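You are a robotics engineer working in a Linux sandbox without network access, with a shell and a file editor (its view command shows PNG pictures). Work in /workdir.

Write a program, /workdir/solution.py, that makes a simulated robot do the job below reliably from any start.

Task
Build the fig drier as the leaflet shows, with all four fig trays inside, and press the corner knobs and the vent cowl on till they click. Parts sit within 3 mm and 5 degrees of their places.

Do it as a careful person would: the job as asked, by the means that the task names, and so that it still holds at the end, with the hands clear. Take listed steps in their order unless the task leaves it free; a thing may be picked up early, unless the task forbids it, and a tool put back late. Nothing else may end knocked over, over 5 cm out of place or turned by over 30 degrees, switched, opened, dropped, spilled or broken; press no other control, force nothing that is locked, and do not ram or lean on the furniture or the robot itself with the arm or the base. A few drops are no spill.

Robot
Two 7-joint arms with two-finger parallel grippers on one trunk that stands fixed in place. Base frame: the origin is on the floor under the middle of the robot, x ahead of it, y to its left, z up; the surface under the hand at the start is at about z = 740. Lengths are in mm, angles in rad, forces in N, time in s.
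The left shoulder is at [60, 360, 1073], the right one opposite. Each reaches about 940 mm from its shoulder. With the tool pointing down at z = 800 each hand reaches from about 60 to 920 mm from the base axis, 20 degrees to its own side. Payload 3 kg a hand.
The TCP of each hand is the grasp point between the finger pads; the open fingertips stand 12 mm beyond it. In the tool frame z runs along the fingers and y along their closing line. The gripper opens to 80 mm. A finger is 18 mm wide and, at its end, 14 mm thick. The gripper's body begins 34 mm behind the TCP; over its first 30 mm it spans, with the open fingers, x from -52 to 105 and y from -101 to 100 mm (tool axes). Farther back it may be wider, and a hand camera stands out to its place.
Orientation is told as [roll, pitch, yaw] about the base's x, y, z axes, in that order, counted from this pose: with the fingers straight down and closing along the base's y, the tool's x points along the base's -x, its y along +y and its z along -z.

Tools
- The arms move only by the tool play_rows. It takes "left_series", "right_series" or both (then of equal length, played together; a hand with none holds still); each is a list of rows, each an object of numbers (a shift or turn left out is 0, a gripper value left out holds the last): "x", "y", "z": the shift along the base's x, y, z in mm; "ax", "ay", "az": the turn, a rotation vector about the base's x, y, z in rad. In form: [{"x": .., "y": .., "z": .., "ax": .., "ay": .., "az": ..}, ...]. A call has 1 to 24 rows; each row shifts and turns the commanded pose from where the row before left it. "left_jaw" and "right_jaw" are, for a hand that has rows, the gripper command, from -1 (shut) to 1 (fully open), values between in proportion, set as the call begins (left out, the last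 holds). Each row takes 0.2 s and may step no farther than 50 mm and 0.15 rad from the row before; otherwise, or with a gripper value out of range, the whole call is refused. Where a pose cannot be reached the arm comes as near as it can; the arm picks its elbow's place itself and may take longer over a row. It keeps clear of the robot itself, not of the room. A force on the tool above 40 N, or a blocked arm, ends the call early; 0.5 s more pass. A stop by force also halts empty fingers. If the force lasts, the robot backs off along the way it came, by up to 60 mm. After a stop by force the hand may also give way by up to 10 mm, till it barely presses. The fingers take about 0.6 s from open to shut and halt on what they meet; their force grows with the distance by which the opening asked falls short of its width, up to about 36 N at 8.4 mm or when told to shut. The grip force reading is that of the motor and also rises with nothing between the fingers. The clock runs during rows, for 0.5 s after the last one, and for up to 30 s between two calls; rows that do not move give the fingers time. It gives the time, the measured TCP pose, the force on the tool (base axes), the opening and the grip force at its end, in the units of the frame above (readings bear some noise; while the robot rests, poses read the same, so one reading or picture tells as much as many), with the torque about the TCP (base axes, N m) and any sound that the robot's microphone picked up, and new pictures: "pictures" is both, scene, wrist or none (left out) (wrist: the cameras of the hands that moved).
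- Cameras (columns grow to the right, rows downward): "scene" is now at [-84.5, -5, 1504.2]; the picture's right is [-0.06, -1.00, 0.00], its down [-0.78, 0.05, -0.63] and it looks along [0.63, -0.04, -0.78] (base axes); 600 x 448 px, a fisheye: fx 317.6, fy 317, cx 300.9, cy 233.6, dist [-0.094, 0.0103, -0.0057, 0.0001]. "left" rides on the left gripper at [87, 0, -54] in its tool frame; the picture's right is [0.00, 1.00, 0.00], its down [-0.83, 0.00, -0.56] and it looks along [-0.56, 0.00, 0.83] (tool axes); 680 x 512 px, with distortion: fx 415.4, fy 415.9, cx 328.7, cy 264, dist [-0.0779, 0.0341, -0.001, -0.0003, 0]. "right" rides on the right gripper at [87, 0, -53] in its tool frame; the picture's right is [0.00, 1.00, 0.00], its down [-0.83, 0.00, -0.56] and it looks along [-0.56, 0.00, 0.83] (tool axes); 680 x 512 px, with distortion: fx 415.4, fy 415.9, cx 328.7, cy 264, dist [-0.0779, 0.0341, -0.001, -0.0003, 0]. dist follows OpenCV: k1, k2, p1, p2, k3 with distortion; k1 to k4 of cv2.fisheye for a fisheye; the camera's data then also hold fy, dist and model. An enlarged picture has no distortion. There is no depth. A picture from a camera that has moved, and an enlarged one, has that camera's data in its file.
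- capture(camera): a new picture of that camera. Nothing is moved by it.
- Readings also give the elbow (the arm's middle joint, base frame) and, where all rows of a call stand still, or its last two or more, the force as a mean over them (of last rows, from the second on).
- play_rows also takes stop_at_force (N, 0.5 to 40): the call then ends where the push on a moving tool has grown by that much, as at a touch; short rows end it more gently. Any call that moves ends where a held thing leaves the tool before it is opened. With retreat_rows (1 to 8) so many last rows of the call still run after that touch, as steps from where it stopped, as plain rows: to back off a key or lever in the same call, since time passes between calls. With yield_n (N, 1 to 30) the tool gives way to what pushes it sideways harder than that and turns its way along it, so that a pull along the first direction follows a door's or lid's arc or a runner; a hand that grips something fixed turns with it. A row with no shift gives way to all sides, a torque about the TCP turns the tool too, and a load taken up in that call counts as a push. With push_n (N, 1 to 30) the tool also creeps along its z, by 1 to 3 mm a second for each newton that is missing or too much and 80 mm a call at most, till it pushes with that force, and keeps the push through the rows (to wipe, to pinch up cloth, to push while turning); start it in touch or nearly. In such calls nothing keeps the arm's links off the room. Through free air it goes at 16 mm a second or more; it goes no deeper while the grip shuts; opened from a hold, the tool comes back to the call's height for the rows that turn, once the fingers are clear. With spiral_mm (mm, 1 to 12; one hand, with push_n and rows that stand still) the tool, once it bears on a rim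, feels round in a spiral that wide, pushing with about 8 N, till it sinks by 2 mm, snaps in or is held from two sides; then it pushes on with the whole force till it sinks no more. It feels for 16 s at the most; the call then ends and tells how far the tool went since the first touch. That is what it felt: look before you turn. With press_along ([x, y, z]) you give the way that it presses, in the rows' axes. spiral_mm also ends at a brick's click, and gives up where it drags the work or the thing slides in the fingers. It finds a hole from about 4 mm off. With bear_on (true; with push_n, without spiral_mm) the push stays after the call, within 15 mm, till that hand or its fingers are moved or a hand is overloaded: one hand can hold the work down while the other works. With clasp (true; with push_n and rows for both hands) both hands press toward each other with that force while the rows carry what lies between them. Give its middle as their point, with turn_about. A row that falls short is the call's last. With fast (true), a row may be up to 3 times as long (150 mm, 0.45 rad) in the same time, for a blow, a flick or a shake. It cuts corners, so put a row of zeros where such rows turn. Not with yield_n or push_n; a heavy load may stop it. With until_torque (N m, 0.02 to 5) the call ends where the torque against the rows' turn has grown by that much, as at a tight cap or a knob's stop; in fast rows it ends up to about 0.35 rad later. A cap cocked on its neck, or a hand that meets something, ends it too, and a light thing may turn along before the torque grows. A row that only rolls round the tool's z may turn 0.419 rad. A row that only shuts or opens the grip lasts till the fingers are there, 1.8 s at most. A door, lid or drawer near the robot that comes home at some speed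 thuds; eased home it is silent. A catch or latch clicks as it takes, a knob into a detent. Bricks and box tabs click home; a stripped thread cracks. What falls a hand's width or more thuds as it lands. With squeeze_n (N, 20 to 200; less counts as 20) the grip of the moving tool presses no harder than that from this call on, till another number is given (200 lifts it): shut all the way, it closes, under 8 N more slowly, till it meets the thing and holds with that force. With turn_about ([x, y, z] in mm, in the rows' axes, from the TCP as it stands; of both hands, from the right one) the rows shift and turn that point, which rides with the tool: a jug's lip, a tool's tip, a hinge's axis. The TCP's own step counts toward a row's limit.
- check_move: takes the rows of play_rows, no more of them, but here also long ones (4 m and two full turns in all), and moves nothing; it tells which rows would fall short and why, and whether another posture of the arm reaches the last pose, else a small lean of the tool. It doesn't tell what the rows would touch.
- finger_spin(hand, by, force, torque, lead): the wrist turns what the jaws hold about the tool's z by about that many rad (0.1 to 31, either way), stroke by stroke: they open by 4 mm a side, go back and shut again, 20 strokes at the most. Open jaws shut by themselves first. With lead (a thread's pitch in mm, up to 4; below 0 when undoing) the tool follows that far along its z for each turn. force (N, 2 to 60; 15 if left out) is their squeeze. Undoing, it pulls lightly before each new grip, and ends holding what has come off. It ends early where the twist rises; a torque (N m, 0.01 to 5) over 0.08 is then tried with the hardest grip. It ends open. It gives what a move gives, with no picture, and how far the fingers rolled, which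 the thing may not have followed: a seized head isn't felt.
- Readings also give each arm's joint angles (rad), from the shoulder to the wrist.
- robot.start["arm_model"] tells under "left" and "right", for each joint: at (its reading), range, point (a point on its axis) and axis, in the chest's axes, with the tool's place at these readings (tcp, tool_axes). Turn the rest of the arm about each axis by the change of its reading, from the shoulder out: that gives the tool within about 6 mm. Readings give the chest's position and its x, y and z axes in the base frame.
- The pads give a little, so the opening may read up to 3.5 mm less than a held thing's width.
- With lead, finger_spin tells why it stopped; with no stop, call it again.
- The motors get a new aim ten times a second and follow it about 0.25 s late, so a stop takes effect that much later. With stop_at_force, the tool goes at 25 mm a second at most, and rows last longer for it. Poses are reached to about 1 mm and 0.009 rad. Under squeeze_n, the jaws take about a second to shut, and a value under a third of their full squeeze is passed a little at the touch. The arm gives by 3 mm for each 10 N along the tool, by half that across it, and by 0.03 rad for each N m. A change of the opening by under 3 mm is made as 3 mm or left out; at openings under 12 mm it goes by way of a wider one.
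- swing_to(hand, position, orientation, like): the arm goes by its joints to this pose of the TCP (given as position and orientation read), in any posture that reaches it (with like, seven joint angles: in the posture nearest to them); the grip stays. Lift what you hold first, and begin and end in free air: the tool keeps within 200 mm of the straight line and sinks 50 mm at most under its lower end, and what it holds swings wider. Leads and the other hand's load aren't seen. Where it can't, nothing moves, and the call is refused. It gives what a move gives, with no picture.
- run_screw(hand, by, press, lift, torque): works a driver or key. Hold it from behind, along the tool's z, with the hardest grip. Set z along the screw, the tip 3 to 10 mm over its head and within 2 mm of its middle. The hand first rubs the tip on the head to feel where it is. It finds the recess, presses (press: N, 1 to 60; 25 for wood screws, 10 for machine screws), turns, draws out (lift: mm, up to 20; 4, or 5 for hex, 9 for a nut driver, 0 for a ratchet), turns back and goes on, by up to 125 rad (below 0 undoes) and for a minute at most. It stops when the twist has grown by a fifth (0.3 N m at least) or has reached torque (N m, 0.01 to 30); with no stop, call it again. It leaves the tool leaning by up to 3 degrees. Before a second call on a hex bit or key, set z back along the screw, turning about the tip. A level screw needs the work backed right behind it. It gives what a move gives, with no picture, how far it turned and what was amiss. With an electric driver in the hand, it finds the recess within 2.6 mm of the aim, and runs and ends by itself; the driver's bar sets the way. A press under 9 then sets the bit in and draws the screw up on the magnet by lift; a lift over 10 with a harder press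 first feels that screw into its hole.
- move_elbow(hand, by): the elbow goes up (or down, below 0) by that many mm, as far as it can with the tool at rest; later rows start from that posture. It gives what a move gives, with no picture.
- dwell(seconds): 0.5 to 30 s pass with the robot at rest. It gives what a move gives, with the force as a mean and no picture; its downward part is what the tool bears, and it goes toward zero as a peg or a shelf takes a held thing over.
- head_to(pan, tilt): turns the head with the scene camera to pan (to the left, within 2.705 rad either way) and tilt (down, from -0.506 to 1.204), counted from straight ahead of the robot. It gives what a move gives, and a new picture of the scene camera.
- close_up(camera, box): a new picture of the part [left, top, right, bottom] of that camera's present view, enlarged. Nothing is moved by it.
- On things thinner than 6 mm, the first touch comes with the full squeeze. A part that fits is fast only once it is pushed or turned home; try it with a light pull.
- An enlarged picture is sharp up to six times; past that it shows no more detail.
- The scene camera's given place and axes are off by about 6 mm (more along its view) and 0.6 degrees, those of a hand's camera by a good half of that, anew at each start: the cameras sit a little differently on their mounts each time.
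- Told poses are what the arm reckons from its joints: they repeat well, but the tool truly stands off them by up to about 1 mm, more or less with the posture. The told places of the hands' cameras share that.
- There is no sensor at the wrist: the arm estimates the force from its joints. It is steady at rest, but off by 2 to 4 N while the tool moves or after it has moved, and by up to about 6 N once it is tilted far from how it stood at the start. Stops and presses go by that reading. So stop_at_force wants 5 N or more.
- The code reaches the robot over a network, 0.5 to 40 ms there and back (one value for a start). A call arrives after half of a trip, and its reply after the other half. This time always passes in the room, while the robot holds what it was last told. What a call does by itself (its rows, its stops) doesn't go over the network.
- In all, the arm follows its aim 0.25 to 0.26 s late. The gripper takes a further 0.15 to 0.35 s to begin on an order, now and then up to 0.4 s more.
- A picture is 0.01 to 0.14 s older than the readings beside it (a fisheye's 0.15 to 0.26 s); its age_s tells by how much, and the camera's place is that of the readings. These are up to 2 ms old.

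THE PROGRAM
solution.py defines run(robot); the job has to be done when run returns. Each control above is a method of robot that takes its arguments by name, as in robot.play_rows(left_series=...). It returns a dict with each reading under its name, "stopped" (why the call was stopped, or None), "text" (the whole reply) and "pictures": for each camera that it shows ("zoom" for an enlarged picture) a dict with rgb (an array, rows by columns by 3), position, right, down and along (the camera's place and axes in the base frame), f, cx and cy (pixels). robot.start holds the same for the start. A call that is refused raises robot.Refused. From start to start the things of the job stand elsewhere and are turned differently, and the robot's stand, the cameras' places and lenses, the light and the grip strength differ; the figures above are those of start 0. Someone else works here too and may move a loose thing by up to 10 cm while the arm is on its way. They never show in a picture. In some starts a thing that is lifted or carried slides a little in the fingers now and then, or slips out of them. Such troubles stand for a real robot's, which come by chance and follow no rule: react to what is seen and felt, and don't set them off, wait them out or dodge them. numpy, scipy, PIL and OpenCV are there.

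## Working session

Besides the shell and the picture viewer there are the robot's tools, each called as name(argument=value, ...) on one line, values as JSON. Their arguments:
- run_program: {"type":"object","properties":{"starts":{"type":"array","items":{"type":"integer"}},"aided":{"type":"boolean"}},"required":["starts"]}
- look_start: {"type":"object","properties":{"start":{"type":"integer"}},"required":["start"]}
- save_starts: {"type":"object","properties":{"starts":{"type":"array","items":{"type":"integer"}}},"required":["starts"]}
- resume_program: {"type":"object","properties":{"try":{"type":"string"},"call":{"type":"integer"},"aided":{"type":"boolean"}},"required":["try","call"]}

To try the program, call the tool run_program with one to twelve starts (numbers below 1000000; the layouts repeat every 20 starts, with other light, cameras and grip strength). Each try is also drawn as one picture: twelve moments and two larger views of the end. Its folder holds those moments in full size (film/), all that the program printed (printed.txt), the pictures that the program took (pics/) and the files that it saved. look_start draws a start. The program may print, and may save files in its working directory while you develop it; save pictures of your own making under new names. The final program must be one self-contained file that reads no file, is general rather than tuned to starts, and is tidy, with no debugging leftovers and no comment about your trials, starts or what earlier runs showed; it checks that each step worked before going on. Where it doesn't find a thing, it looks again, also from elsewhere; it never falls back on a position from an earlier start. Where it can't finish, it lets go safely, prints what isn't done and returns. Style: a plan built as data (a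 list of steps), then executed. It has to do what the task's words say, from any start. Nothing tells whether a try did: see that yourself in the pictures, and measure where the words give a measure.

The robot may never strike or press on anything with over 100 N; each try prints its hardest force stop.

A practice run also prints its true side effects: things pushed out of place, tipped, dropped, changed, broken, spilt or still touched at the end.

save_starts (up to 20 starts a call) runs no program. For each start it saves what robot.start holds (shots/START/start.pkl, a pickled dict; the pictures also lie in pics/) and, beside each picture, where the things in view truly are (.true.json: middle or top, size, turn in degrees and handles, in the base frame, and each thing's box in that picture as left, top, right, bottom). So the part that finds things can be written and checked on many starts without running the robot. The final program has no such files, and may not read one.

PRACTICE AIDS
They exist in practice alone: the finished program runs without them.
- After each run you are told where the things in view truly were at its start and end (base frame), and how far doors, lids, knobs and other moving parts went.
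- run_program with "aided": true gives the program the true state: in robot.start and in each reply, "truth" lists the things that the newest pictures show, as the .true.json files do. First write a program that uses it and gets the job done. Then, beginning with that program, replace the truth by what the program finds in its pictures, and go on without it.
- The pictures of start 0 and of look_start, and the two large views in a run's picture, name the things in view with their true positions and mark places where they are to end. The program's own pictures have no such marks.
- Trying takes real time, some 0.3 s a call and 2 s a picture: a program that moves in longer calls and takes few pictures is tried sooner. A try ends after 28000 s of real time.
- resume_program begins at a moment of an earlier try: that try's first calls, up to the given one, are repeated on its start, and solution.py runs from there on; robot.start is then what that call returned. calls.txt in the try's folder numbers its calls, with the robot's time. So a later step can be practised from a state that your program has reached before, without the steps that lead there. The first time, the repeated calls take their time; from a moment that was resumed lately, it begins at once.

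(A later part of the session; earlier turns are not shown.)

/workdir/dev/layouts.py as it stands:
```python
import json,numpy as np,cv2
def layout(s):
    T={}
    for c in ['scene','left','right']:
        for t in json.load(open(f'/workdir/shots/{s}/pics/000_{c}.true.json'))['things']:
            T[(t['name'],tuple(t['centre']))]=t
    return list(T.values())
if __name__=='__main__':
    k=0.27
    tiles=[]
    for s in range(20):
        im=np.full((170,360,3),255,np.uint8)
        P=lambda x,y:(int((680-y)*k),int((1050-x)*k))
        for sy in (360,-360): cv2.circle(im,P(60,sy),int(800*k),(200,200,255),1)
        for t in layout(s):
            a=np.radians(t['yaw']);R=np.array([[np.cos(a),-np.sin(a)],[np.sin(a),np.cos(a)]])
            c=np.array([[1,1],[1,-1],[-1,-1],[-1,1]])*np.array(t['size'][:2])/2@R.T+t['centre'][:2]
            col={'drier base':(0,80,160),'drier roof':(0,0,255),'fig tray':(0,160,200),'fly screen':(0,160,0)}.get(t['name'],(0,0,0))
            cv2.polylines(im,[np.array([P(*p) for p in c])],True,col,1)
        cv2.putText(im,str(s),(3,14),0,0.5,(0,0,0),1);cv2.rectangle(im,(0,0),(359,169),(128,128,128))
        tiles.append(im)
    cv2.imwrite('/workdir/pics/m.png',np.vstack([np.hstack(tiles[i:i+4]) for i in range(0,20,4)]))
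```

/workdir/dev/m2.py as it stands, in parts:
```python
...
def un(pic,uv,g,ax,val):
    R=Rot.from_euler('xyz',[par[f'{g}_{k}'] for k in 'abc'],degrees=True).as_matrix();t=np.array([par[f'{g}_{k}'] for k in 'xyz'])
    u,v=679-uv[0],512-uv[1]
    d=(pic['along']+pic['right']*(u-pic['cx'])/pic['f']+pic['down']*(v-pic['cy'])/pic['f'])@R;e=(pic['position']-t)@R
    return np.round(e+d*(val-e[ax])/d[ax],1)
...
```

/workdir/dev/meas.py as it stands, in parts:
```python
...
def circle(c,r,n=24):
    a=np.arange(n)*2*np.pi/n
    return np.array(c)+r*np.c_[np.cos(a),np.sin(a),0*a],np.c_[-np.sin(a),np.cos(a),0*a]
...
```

```bash
mkdir -p /workdir/src && cd /workdir && cat > src/10_geometry.py <<'EOF'
"""Builds the fig drier as its leaflet shows. Lengths are in mm, angles in rad."""
import itertools
import math

import cv2
import numpy as np
from scipy.spatial.transform import Rotation

# ---------------------------------------------------------------- poses

IDENTITY = np.eye(4)
QUARTER = math.pi / 2


def motion(step):
    """The pose of a shift and a rotation vector."""
    result = np.eye(4)
    result[:3, :3] = Rotation.from_rotvec(step[3:6]).as_matrix()
    result[:3, 3] = step[:3]
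    return result


def at(x=0.0, y=0.0, z=0.0, yaw=0.0):
    return motion([x, y, z, 0.0, 0.0, yaw])


def inverse(pose):
    return np.linalg.inv(pose)


def moved(pose, points):
    return np.asarray(points, float) @ pose[:3, :3].T + pose[:3, 3]


def yaw_of(pose):
    """The heading of the pose's y axis, less a quarter turn."""
    return math.atan2(-pose[0, 1], pose[1, 1])


def lean_of(pose):
    return math.acos(min(1.0, abs(pose[2, 2])))


def upright(pose, z=None):
    return at(pose[0, 3], pose[1, 3], pose[2, 3] if z is None else z, yaw_of(pose))


def wrapped(angle, period=2 * math.pi):
    return (angle + period / 2) % period - period / 2


def apart(one, other):
    """The level distance between two poses."""
    return float(np.linalg.norm(one[:2, 3] - other[:2, 3]))


def both(*values):
    """Every combination of signs of the values."""
    return list(itertools.product(*[(value, -value) for value in values]))


EOF
cat > src/20_shapes.py <<'EOF'
# ---------------------------------------------------------------- shapes


def box(x0, x1, y0, y1, z0, z1):
    return np.sort([[x0, y0, z0], [x1, y1, z1]], axis=0).astype(float)


class Shape:
    """A part made of boxes, upright rods (x, y, z0, z1, radius) and level rings (x, y, z, radius)."""

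    def __init__(self, boxes=(), rods=(), rings=(), step=4.0):
        self.boxes, self.rods = list(boxes), list(rods)
        points, ways = [np.zeros((0, 3))], [np.zeros((0, 3))]
        for low, high in self.boxes:
            for axis in range(3):
                length = high[axis] - low[axis]
                count = int(max(3, length / step)) if length > 3 else 0
                for u, v in itertools.product((low, high), repeat=2):
                    line = np.zeros((count, 3))
                    line[:, axis] = np.linspace(low[axis], high[axis], count + 2)[1:-1]
                    line[:, axis - 1], line[:, axis - 2] = u[axis - 1], v[axis - 2]
                    points.append(line)
                    ways.append(np.tile(np.eye(3)[axis], (count, 1)))
        for x, y, z, radius in rings:
            turn = np.linspace(0, 2 * math.pi, int(max(20, 2.5 * radius)), endpoint=False)
            points.append([x, y, z] + radius * np.c_[np.cos(turn), np.sin(turn), 0 * turn])
            ways.append(np.c_[-np.sin(turn), np.cos(turn), 0 * turn])
        self.points, self.ways = np.vstack(points), np.vstack(ways)

    def hides(self, eye, points, margin=-0.03):
        """Which of the points lie behind this shape, seen from the eye (all in its own frame)."""
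        rays = points - eye
        rays[np.abs(rays) < 1e-9] = 1e-9
        hidden = np.zeros(len(points), bool)
        for low, high in self.boxes:
            a, b = (low - margin - eye) / rays, (high + margin - eye) / rays
            enter, leave = np.minimum(a, b).max(1), np.maximum(a, b).min(1)
            hidden |= (enter < leave) & (enter < 1) & (leave > 0)
        for x, y, z0, z1, radius in self.rods:
            offset = eye[:2] - (x, y)
            square = (rays[:, :2] ** 2).sum(1)
            middle = -(rays[:, :2] @ offset) / square
            spread = middle ** 2 - (offset @ offset - (radius + margin) ** 2) / square
            half = np.sqrt(np.maximum(spread, 0))
            a, b = (z0 - margin - eye[2]) / rays[:, 2], (z1 + margin - eye[2]) / rays[:, 2]
            enter = np.maximum(middle - half, np.minimum(a, b))
            leave = np.minimum(middle + half, np.maximum(a, b))
            hidden |= (enter < leave) & (enter < 1) & (leave > 0)
        return hidden

    def edges(self, eye):
        """Points on the edges that show from the eye, and the edges' directions there."""
        points, ways = [self.points], [self.ways]
        for x, y, z0, z1, radius in self.rods:
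            distance = math.hypot(eye[0] - x, eye[1] - y)
            if distance > 1.5 * radius and z1 - z0 > 5:
                heights = np.linspace(z0, z1, 10)[1:-1]
                for side in (1, -1):
                    turn = math.atan2(eye[1] - y, eye[0] - x) + side * math.acos(radius / distance)
                    points.append([(x + radius * math.cos(turn), y + radius * math.sin(turn), z) for z in heights])
                    ways.append(np.tile([0.0, 0.0, 1.0], (len(heights), 1)))
        points, ways = np.vstack(points), np.vstack(ways)
        shown = ~self.hides(eye, points)
        return points[shown], ways[shown]


# Every part has its origin in the middle of the face that it stands on. The drier is as wide as
# the base's x and opens along its y. A side frame's x points into the drier.
POST_X, POST_Y = 84.0, 68.0
GROOVE_Y = 67.1
RUNNER_TOPS = (16.0, 48.0, 80.0, 112.0)
BASE_HEIGHT, FRAME_HEIGHT, SCREEN_HEIGHT, TRAY_HEIGHT, ROOF_HEIGHT = 18.0, 141.7, 140.0, 18.0, 8.0
PEG_BELOW, PEG_ABOVE = 14.0, 18.2
TRAY_DEPTH, TRAY_WALL = 121.0, 7.0
COLLAR_TOP = 24.0
FIGS = [(0.0, 0.0)] + [(x, y) for x in (42.0, -42.0) for y in (34.0, 0.0, -34.0)]

BASE = Shape(boxes=[box(-108, 108, -90, 90, 0, BASE_HEIGHT), box(-60, 60, -52, 52, 17, 18.4)],
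             rings=[(x, y, BASE_HEIGHT, 4.85) for x, y in both(POST_X, POST_Y)])
FRAME = Shape(
    boxes=[box(-8, 8, -56, 56, 128, FRAME_HEIGHT)]
    + [box(x0, x1, side * y0, side * y1, 0, FRAME_HEIGHT) for side in (1, -1)
       for x0, x1, y0, y1 in ((-8, 6, 56, 80), (6, 12, 56, 62.4), (6, 12, 71.8, 80))]
    + [box(12, 21, -60, 60, top - 6, top - 0.2) for top in RUNNER_TOPS]
    + [box(-2, 12, -56, 56, top - 6, top + 5.6) for top in RUNNER_TOPS],
    rods=[(0, y, z0, z1, 4.5) for y in (POST_Y, -POST_Y)
          for z0, z1 in ((FRAME_HEIGHT, FRAME_HEIGHT + PEG_ABOVE - 3), (3 - PEG_BELOW, 0))],
    rings=[(0, y, FRAME_HEIGHT + PEG_ABOVE, 2.95) for y in (POST_Y, -POST_Y)], step=5.0)
SCREEN = Shape(boxes=[box(-4, 4, -77, 77, 0, SCREEN_HEIGHT)], step=3.0)
TRAY = Shape(boxes=[box(side * 63, side * 70, -60.5, 60.5, 0, TRAY_HEIGHT) for side in (1, -1)]
             + [box(-63, 63, side * 53.5, side * 60.5, 0, TRAY_HEIGHT) for side in (1, -1)]
             + [box(-63, 63, -53.5, 53.5, 0, 1)],
             rings=[(x, y, 15.2, 16.0) for x, y in FIGS])
ROOF = Shape(boxes=[box(-100, 100, -83, 83, 0, ROOF_HEIGHT)], rods=[(0, 0, ROOF_HEIGHT, COLLAR_TOP, 18.0)],
             rings=[(x, y, ROOF_HEIGHT, 5.25) for x, y in both(POST_X, POST_Y)]
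             + [(0, 0, COLLAR_TOP, 18.0), (0, 0, COLLAR_TOP, 13.0)])
KNOB = Shape(rods=[(0, 0, 0, 16, 11.0)], rings=[(0, 0, 0, 11.0), (0, 0, 16, 11.0), (0, 0, 20, 6.5)])
COWL = Shape(rods=[(0, 0, 0, 10, 12.0), (0, 0, 10, 23.4, 17.5), (0, 0, 23.4, 26.7, 21.0)],
             rings=[(0, 0, 0, 12.0), (0, 0, 10, 17.5), (0, 0, 23.4, 21.0), (0, 0, 26.7, 21.0)])


EOF
cat > src/30_vision.py <<'EOF'
# ---------------------------------------------------------------- pictures


class View:
    """A picture with its camera; mount_error corrects the camera's told pose."""

    def __init__(self, picture, mount_error=IDENTITY):
        self.told = np.eye(4)
        axes = np.column_stack([picture[name] for name in ("right", "down", "along")])
        self.told[:3, :3] = Rotation.from_matrix(axes).as_matrix()
        self.told[:3, 3] = picture["position"]
        self.pose = self.told @ mount_error
        self.focal = np.array([picture["f"], picture.get("fy", picture["f"])], float)
        self.centre = np.array([picture["cx"], picture["cy"]], float)
        self.lens = picture.get("model")
        self.distortion = picture.get("dist")
        self.image = cv2.GaussianBlur(np.asarray(picture["rgb"], np.float32), (0, 0), 0.7)
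        self.size = np.array(self.image.shape[1::-1])

    def pixels(self, points, pose=IDENTITY):
        """Where points, given in the frame of pose, show in the picture."""
        local = moved(inverse(self.pose) @ pose, points)
        flat = local[..., :2] / np.maximum(local[..., 2:], 1e-3)
        square = (flat ** 2).sum(-1, keepdims=True)
        if self.lens == "fisheye":
            radius = np.sqrt(square) + 1e-9
            angle = np.arctan(radius)
            flat = flat * angle * np.polyval([*self.distortion[::-1], 1], angle ** 2) / radius
        elif self.distortion is not None:
            k1, k2, p1, p2, k3 = self.distortion
            square = np.minimum(square, 2.0)
            x, y = np.clip(flat[..., :1], -2, 2), np.clip(flat[..., 1:], -2, 2)
            flat = flat * np.polyval([k3, k2, k1, 1], square) + np.concatenate(
                [2 * p1 * x * y + p2 * (square + 2 * x * x), p1 * (square + 2 * y * y) + 2 * p2 * x * y], -1)
        return flat * self.focal + self.centre

    def inside(self, pixels, border=3):
        return ((pixels > border) & (pixels < self.size - 1 - border)).all(-1)

    def sample(self, pixels, image=None):
        pixels = np.clip(pixels, -1e4, 1e4).astype(np.float32)
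        return cv2.remap(self.image if image is None else image, pixels[..., 0], pixels[..., 1],
                         cv2.INTER_LINEAR, borderMode=cv2.BORDER_REPLICATE)


class Trace:
    """The edges of a shape in a view, each matched to the picture's nearest clear edge."""

    def __init__(self, view, shape, pose, blockers, reach):
        eye = view.pose[:3, 3]
        points, ways = shape.edges(moved(inverse(pose), eye))
        keep = view.inside(view.pixels(points, pose))
        points, ways = points[keep], ways[keep]
        for blocker, place in blockers:
            back = inverse(place)
            keep = ~blocker.hides(moved(back, eye), moved(back @ pose, points), 0.5 * reach)
            points, ways = points[keep], ways[keep]
        self.view, self.points = view, points
        self.pixels = view.pixels(points, pose)
        along = view.pixels(points + 0.01 * ways, pose) - self.pixels
        along /= np.linalg.norm(along, axis=1, keepdims=True) + 1e-12
        self.across = np.c_[-along[:, 1], along[:, 0]]
        self.scale = view.focal[0] / np.maximum(moved(inverse(view.pose) @ pose, points)[:, 2], 1.0)
        self.reach = np.maximum(2.0, reach * self.scale)
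        self.offset, self.strength = self.match(along) if len(points) else (np.zeros(0), np.zeros(0))

    def match(self, along):
        steps = np.arange(-2 * math.ceil(self.reach.max()) - 4, 2 * math.ceil(self.reach.max()) + 5) / 2
        line = self.pixels[:, None] + steps[None, :, None] * self.across[:, None]
        root = np.sqrt(self.view.image)
        profile = sum(self.view.sample(line + side * along[:, None], root) for side in (-2, 0, 2)) / 3
        slope = np.linalg.norm(profile[:, 4:] - profile[:, :-4], axis=2)
        left, middle, right = slope[:, :-2], slope[:, 1:-1], slope[:, 2:]
        steps = steps[3:-3]
        share = steps / self.reach[:, None]
        merit = middle * (middle >= left) * (middle >= right) * (np.abs(share) <= 1) * np.exp(-share ** 2)
        best = (np.arange(len(merit)), merit.argmax(1))
        bend = np.minimum(left[best] - 2 * middle[best] + right[best], -1e-6)
        offset = steps[best[1]] + 0.25 * np.clip((left[best] - right[best]) / bend, -2, 2)
        return offset, np.minimum(middle[best] * (merit[best] > 0), 1.0)

    def shift(self, pose):
        """How far each edge point moves across its edge when the shape takes this pose."""
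        return ((self.view.pixels(self.points, pose) - self.pixels) * self.across).sum(1)

    def agreement(self):
        """For each edge point, how clearly the picture has an edge just there (0 to 1)."""
        return self.strength * (np.abs(self.offset) < np.maximum(0.8, 0.3 * self.scale))


COARSE = (4.0, 3.0, 2.0, 1.5, 1.0, 0.6, 0.6)
FINE = (1.5, 1.0, 0.6, 0.6)


def adjust(sights, place, spread, reaches=COARSE, start=None):
    """Finds the unknowns for which the shapes' edges lie on those in the pictures.

    sights: (view, shape, blockers) each; place(unknowns) gives a pose for each sight; spread is how
    far from zero each unknown is expected. Returns the unknowns and the share of edges that agree.
    """
    spread = np.asarray(spread, float)
    unknowns = np.zeros(len(spread)) if start is None else np.array(start, float)
    agreement = np.zeros(0)
    for reach in reaches:
        traces = [Trace(view, shape, pose, blockers, reach)
                  for (view, shape, blockers), pose in zip(sights, place(unknowns))]
        agreement = np.concatenate([trace.agreement() for trace in traces])
        if len(agreement) < 8:
            return unknowns, 0.0
        offset, strength, scale, window = (np.concatenate([getattr(trace, name) for trace in traces])
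                                           for name in ("offset", "strength", "scale", "reach"))
        slopes = np.column_stack([
            np.concatenate([trace.shift(pose) for trace, pose in zip(traces, place(unknowns + step))]) / 1e-3
            for step in 1e-3 * np.diag(spread)])
        trust = strength ** 2 / (1.0 + (0.25 * scale) ** 2)
        change = np.zeros(len(spread))
        for tolerance in (1.0, 1.0, 0.6, 0.6, 0.4, 0.4, 0.4):
            weight = trust / (1 + ((offset - slopes @ change) / (tolerance * window)) ** 2) ** 2
            change = np.linalg.solve(slopes.T @ (slopes * weight[:, None]) + np.eye(len(spread)),
                                     slopes.T @ (weight * offset) - unknowns / spread)
        unknowns = unknowns + change * spread
    return unknowns, float(agreement.mean())


def fit(views, shape, guess, spread, blockers=(), reaches=COARSE, starts=(None,)):
    """The pose of a shape near a guess, and its agreement; spread is along and about its own axes."""
    sights = [(view, shape, blockers) for view in views]
    found = [adjust(sights, lambda step: [guess @ motion(step)] * len(views), spread, reaches, start)
             for start in starts]
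    step, agreement = max(found, key=lambda result: result[1])
    return guess @ motion(step), agreement


EOF
cat > dev/off.py <<'EOF'
import glob,json,sys
for f in sorted(glob.glob('/workdir/src/*.py')): exec(compile(open(f).read(),f,'exec'))
np.set_printoptions(precision=2,suppress=True,linewidth=170)
def load(path):
    path=path[:-4] if path.endswith('.png') else path
    p=json.load(open(path+'.json')); p['rgb']=cv2.imread(path+'.png')[...,::-1].copy()
    for k in ('position','right','down','along'): p[k]=np.array(p[k],float)
    return p
def overlay(view,items,flip=True):
    im=np.clip(view.image,0,255).astype(np.uint8)[...,::-1].copy()
    for it in items:
        t=Trace(view,it[0],it[1],it[2] if len(it)>2 else (),0.6)
        for p,a in zip(t.pixels,t.agreement()): cv2.circle(im,tuple(np.round(p*8).astype(int)),9,(0,255,0) if a>.3 else (255,0,255),-1,cv2.LINE_AA,3)
    return cv2.resize(im[::-1,::-1] if flip else im,(680,512))
def save(ims,path='/workdir/pics/m.png',cols=2,sc=1):
    ims=list(ims)
    while len(ims)%cols: ims.append(0*ims[0])
    cv2.imwrite(path,cv2.resize(np.vstack([np.hstack(ims[i:i+cols]) for i in range(0,len(ims),cols)]),None,fx=sc,fy=sc,interpolation=cv2.INTER_AREA))
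def six(T): return np.r_[T[:3,3],np.degrees(Rotation.from_matrix(T[:3,:3]).as_rotvec())]
EOF
cat > dev/c1.py <<'EOF'
exec(open('/workdir/dev/off.py').read())
from scipy.optimize import least_squares
import pickle
out={}
for s in (0,1,9,10,12,17):
    T=json.load(open(f'/workdir/runs/007_start{s}/truth.json'))
    Z=sorted(glob.glob(f'/workdir/runs/007_start{s}/pics/*_zoom.png'))[3:]
    for h,zs,shape in (('right',Z[:9],ROOF),('left',Z[9:],TRAY)):
        pads=zs[1:3]; zs=[zs[0]]+zs[3:]
        t=[t for t in T if t['name']=='drier roof'][0] if h=='right' else min([t for t in T if t['name']=='fig tray'],key=lambda t:t['centre'][0]+0.3*abs(t['centre'][1]-360))
        g=at(*t['centre'][:2],740,np.radians(t['yaw']))
        V=[View(load(z)) for z in zs];M=[];Q=[]
        for v in V:
            p,q=fit([v],shape,g,[10,10,3,.001,.001,.03],reaches=(8,6,4,3,2))
            p,q=fit([v],shape,p,[5,5,5,.02,.02,.02],reaches=(2,)+FINE);M.append(inverse(v.told)@p);Q.append(q)
        def res(x,idx):
            P=g@at(x[6],x[7],x[8],x[9]);r=[]
            for i in idx:
                e=six(inverse(P)@V[i].told@motion(x[:6])@M[i]);r+=list(e/[.3,.3,.4,.1,.1,.1])
            return np.r_[r,x[:3]/3,x[3:6]/.005]
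        x=least_squares(res,np.zeros(10),args=(range(7),),x_scale=[1,1,1,.01,.01,.01,1,1,1,.01]).x
        r=res(x,range(7))[:42].reshape(7,6)*[.3,.3,.4,.1,.1,.1]
        print(s,h,'delta',six(motion(x[:6])),'obj',np.r_[x[6:9],np.degrees(x[9])],'rms',np.sqrt((r**2).mean(0)),'q',round(min(Q),2))
        if s==0: print(r)
        out[s,h]=(motion(x[:6]),pads)
pickle.dump(out,open('/workdir/dev/cal.pkl','wb'))
EOF
time python3 dev/c1.py
```

```text
0 right delta [-2.19 -0.73  1.17 -0.57 -0.08 -0.09] obj [-1.31 -0.44 -0.66 -0.56] rms [0.18 0.06 0.19 0.08 0.04 0.02] q 0.87
[[-0.39  0.09 -0.21 -0.1   0.04 -0.01]
 [ 0.   -0.04 -0.26 -0.02 -0.03 -0.02]
 [ 0.19  0.02  0.04  0.09  0.03  0.  ]
 [ 0.11  0.    0.2  -0.07  0.06  0.03]
 [ 0.16  0.02 -0.14  0.05  0.05  0.  ]
 [-0.11  0.03  0.2   0.06  0.06 -0.02]
 [ 0.04 -0.12  0.16  0.12 -0.02  0.01]]
0 left delta [ 1.47 -0.72  4.57 -0.02  0.21  0.31] obj [ 0.81 -0.65  0.1  -0.18] rms [0.11 0.14 0.18 0.21 0.22 0.05] q 0.58
[[-0.12 -0.08 -0.38  0.11 -0.04 -0.03]
 [-0.06  0.17  0.09  0.19 -0.04 -0.03]
 [-0.15 -0.13  0.12 -0.25  0.16  0.01]
 [ 0.16  0.1  -0.15 -0.04  0.48  0.09]
 [ 0.05 -0.15  0.08 -0.28  0.03  0.06]
 [-0.02 -0.09  0.06 -0.34 -0.2  -0.07]
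 [ 0.14  0.19  0.18 -0.14 -0.19 -0.03]]
1 right delta [-1.69  0.    0.78 -0.09  0.07  0.01] obj [ 1.41  1.04 -0.74 -0.23] rms [0.16 0.13 0.25 0.24 0.1  0.04] q 0.63
1 left delta [-0.47  4.3   2.09  0.17  0.02  0.07] obj [ 1.3   0.89 -0.23  0.05] rms [0.09 0.1  0.23 0.44 0.2  0.06] q 0.51
9 right delta [ 0.81  1.34  0.31 -0.26  0.07  0.26] obj [-0.15  1.19 -0.7   0.35] rms [0.26 0.21 0.22 0.09 0.13 0.02] q 0.87
9 left delta [ 1.47  0.39  5.99  0.25  0.25 -0.33] obj [-0.57  1.07  0.09  0.22] rms [0.12 0.17 0.18 0.58 0.12 0.04] q 0.56
10 right delta [ 2.32  1.73 -0.21 -0.02 -0.07 -0.14] obj [ 0.87  1.16 -0.32 -0.54] rms [0.12 0.15 0.17 0.07 0.03 0.01] q 0.92
10 left delta [-0.54 -4.35  9.03 -0.14  0.72 -0.68] obj [ 0.78 -0.27  1.02  0.54] rms [0.12 0.11 0.16 0.15 0.16 0.05] q 0.61
12 right delta [ 4.11  0.77 -5.3  -0.13  0.13  0.18] obj [-1.16  1.37 -0.62 -0.32] rms [0.11 0.15 0.14 0.1  0.14 0.02] q 0.91
12 left delta [-1.45 -2.6  -5.91 -0.27  0.43 -0.71] obj [-1.55 -1.29 -0.19  1.11] rms [0.17 0.16 0.29 0.25 0.33 0.05] q 0.57
17 right delta [-1.11 -3.27 -3.96 -0.1   0.31  0.07] obj [ 0.67 -1.45 -0.46 -0.34] rms [0.13 0.08 0.28 0.08 0.1  0.03] q 0.84
17 left delta [ 0.08 -0.02 -2.76 -0.2  -0.31  0.37] obj [-1.72 -0.32  0.69 -0.81] rms [0.11 0.17 0.2  0.22 0.22 0.06] q 0.6
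real	0m8.688s
user	0m6.340s
sys	0m0.366s
```

```bash
cd /workdir && cat > dev/o1.py <<'EOF'
exec(open('/workdir/dev/off.py').read())
ims=[]
for s in (0,1,9,10,12,17):
    V=[View(load(z)) for z in sorted(glob.glob(f'/workdir/runs/007_start{s}/pics/*_zoom.png'))[:3]]
    xs,ys=np.meshgrid(np.arange(1060,440,-2.),np.arange(800,-760,-2.),indexing='ij')
    P=np.dstack([xs,ys,0*xs+745]);acc=0;n=0
    for v in V:
        px=v.pixels(P);m=v.inside(px)[...,None];acc=acc+v.sample(px)*m;n=n+m
    ims.append((acc/np.maximum(n,1)).astype(np.uint8)[...,::-1])
    print([v.focal[0] for v in V])
save(ims,cols=2)
EOF
python3 dev/o1.py | head -1
```

```text
[np.float64(1175.9), np.float64(1470.6), np.float64(1183.3)]
```

View /workdir/pics/m.png

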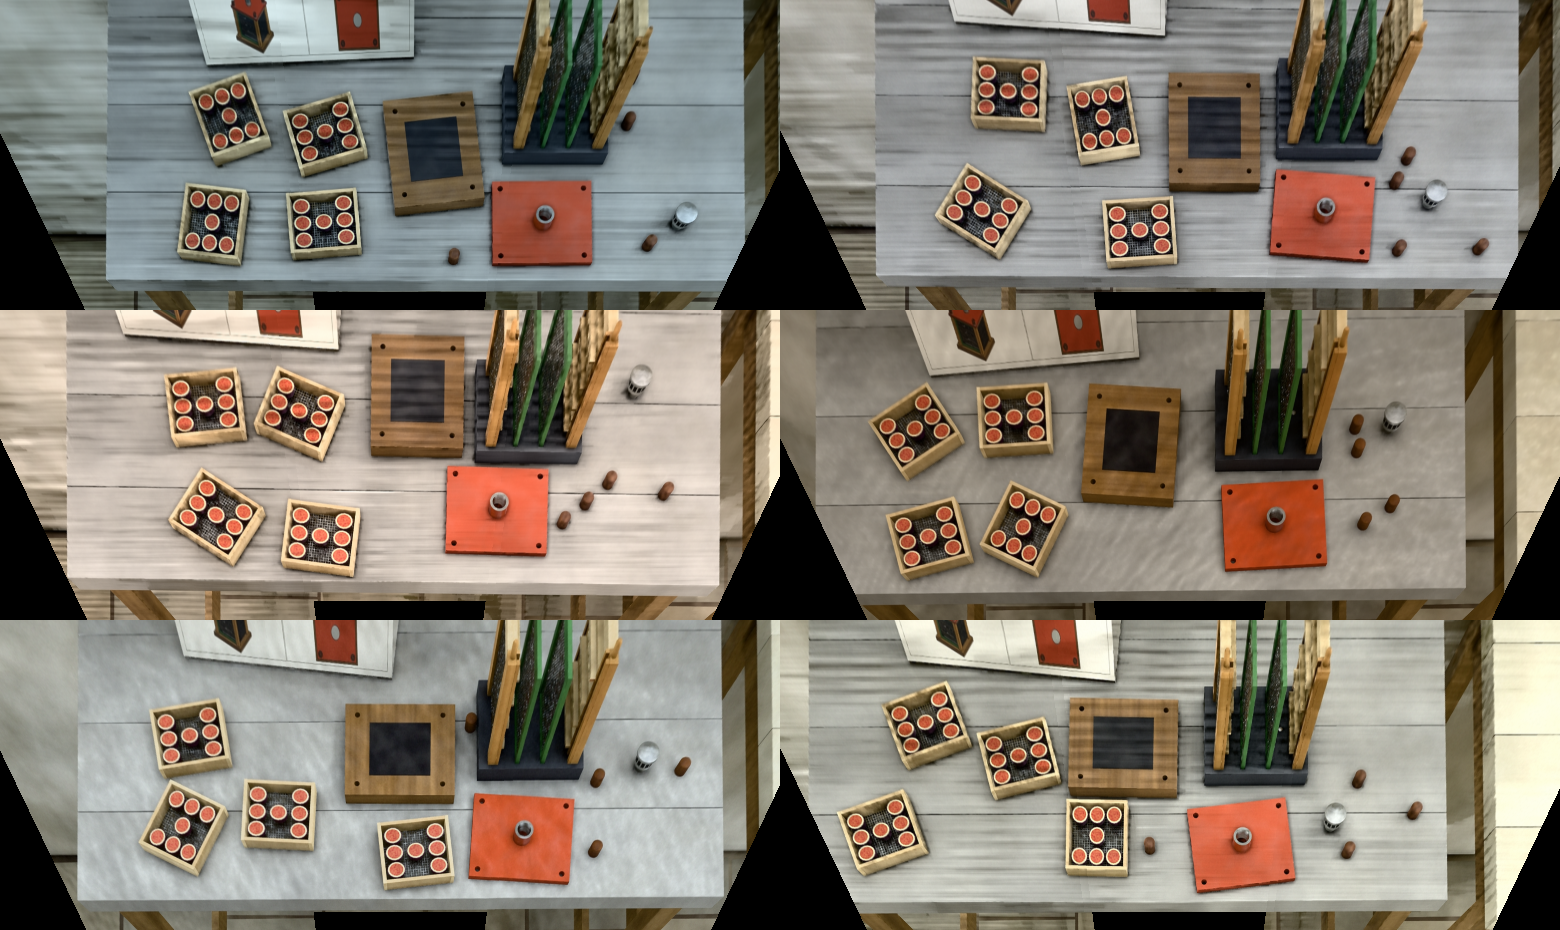

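```bash
cd /workdir && cat > dev/o2.py <<'EOF'
exec(open('/workdir/dev/off.py').read())
exec(open('/workdir/dev/layouts.py').read().split("if __name__")[0])
def tones(v):
    L=np.log(v.image+6);f=np.dstack([L[...,0]-L[...,1],L[...,1]-L[...,2],L[...,1]])
    s=f[::4,::4].reshape(-1,3);g=np.zeros(3)
    for w in (.35,.15,.1):
        m=(np.abs(s[:,:2]-g[:2])<w).all(1)&(s[:,2]>np.log(55));g=np.median(s[m],0)
    return (f-g).astype('f'),g
pts={'drier roof':{'roof':[(60,40,8),(-60,40,8),(60,-40,8),(-60,-40,8)]},'drier base':{'base':[(84,0,18),(-84,0,18),(0,71,18),(0,-71,18)],'plate':[(0,0,18),(20,20,18),(-20,-20,18)]},'fig tray':{'fig':[(x,y,15) for x,y in FIGS]},'corner knob':{'knob':[(0,0,14)]},'vent cowl':{'cowl':[(0,0,30)]}}
S={};G=[]
for s in range(20):
    for c in ('left','right','scene'):
        v=View(load(f'/workdir/shots/{s}/pics/000_{c}'));f,g=tones(v);G.append(g)
        for t in json.load(open(f'/workdir/shots/{s}/pics/000_{c}.true.json'))['things']:
            for k,P in pts.get(t['name'],{}).items():
                if c=='scene' and k in('knob','fig','cowl'): continue
                px=v.pixels(np.array(P,float),at(*t['centre'][:2],740,np.radians(t['yaw'])))
                if v.inside(px).all(): S.setdefault(k,[]).append(np.median(v.sample(px[None],f)[0],0))
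        if c=='right':
            m=(f[...,0]<-.25)&(f[...,1]>.15)
            if m.sum()>300: S.setdefault('green',[]).append(np.median(f[m],0))
print('grey',np.percentile(G,[0,50,100],axis=0).T)
for k,a in S.items(): print(k,len(a),np.percentile(a,[12,25,50,75,95],axis=0).T.round(2).tolist())
for s in (0,1,9,10,12,17):
    v=View(load(f'/workdir/runs/007_start{s}/pics/009_zoom'))
v=View(load('/workdir/runs/006_start0/pics/031_right'));f,g=tones(v)
for n,(u,w) in dict(rail=(320,130),peg=(330,330),post=(350,420),postside=(340,480),runner=(255,180)).items(): print(n,f[511-w,679-u])
v=View(load('/workdir/runs/005_start0/pics/035_zoom'));f,g=tones(v)
for n,(u,w) in dict(wall=(350,455),skin=(340,205),mesh=(340,370)).items(): print(n,f[511-w,679-u])
EOF
python3 dev/o2.py
```

```text
grey [[-0.09 -0.01  0.11]
 [-0.04  0.04  0.17]
 [ 4.36  5.12  5.31]]
base 50 [[0.21, 0.22, 0.24, 0.27, 0.33], [0.25, 0.29, 0.33, 0.45, 0.84], [-0.8, -0.72, -0.53, -0.46, -0.34]]
plate 54 [[-0.17, -0.09, -0.05, -0.01, 0.08], [-0.24, -0.18, -0.12, -0.08, 0.0], [-1.92, -1.66, -1.42, -1.19, -1.04]]
fig 68 [[0.54, 0.57, 0.66, 0.7, 0.77], [0.11, 0.14, 0.21, 0.29, 0.37], [-0.76, -0.66, -0.53, -0.41, -0.3]]
knob 80 [[0.29, 0.31, 0.33, 0.36, 0.41], [0.17, 0.2, 0.24, 0.28, 0.47], [-0.92, -0.82, -0.72, -0.64, -0.54]]
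roof 37 [[0.7, 0.74, 0.79, 0.9, 0.97], [0.25, 0.28, 0.35, 0.6, 0.94], [-0.96, -0.88, -0.77, -0.6, -0.55]]
cowl 19 [[-0.03, -0.03, -0.02, -0.02, -0.01], [-0.04, -0.04, -0.03, -0.03, -0.01], [-0.07, 0.05, 0.18, 0.2, 0.26]]
green 20 [[-0.56, -0.49, -0.45, -0.42, -0.36], [0.4, 0.41, 0.44, 0.49, 0.76], [-0.86, -0.63, -0.58, -0.54, -0.48]]Traceback (most recent call last):
  File "/workdir/dev/o2.py", line 25, in <module>
    v=View(load(f'/workdir/runs/007_start{s}/pics/009_zoom'))
           ~~~~^^^^^^^^^^^^^^^^^^^^^^^^^^^^^^^^^^^^^^^^^^^^^
  File "<string>", line 6, in load
FileNotFoundError: [Errno 2] No such file or directory: '/workdir/runs/007_start1/pics/009_zoom.json'
```

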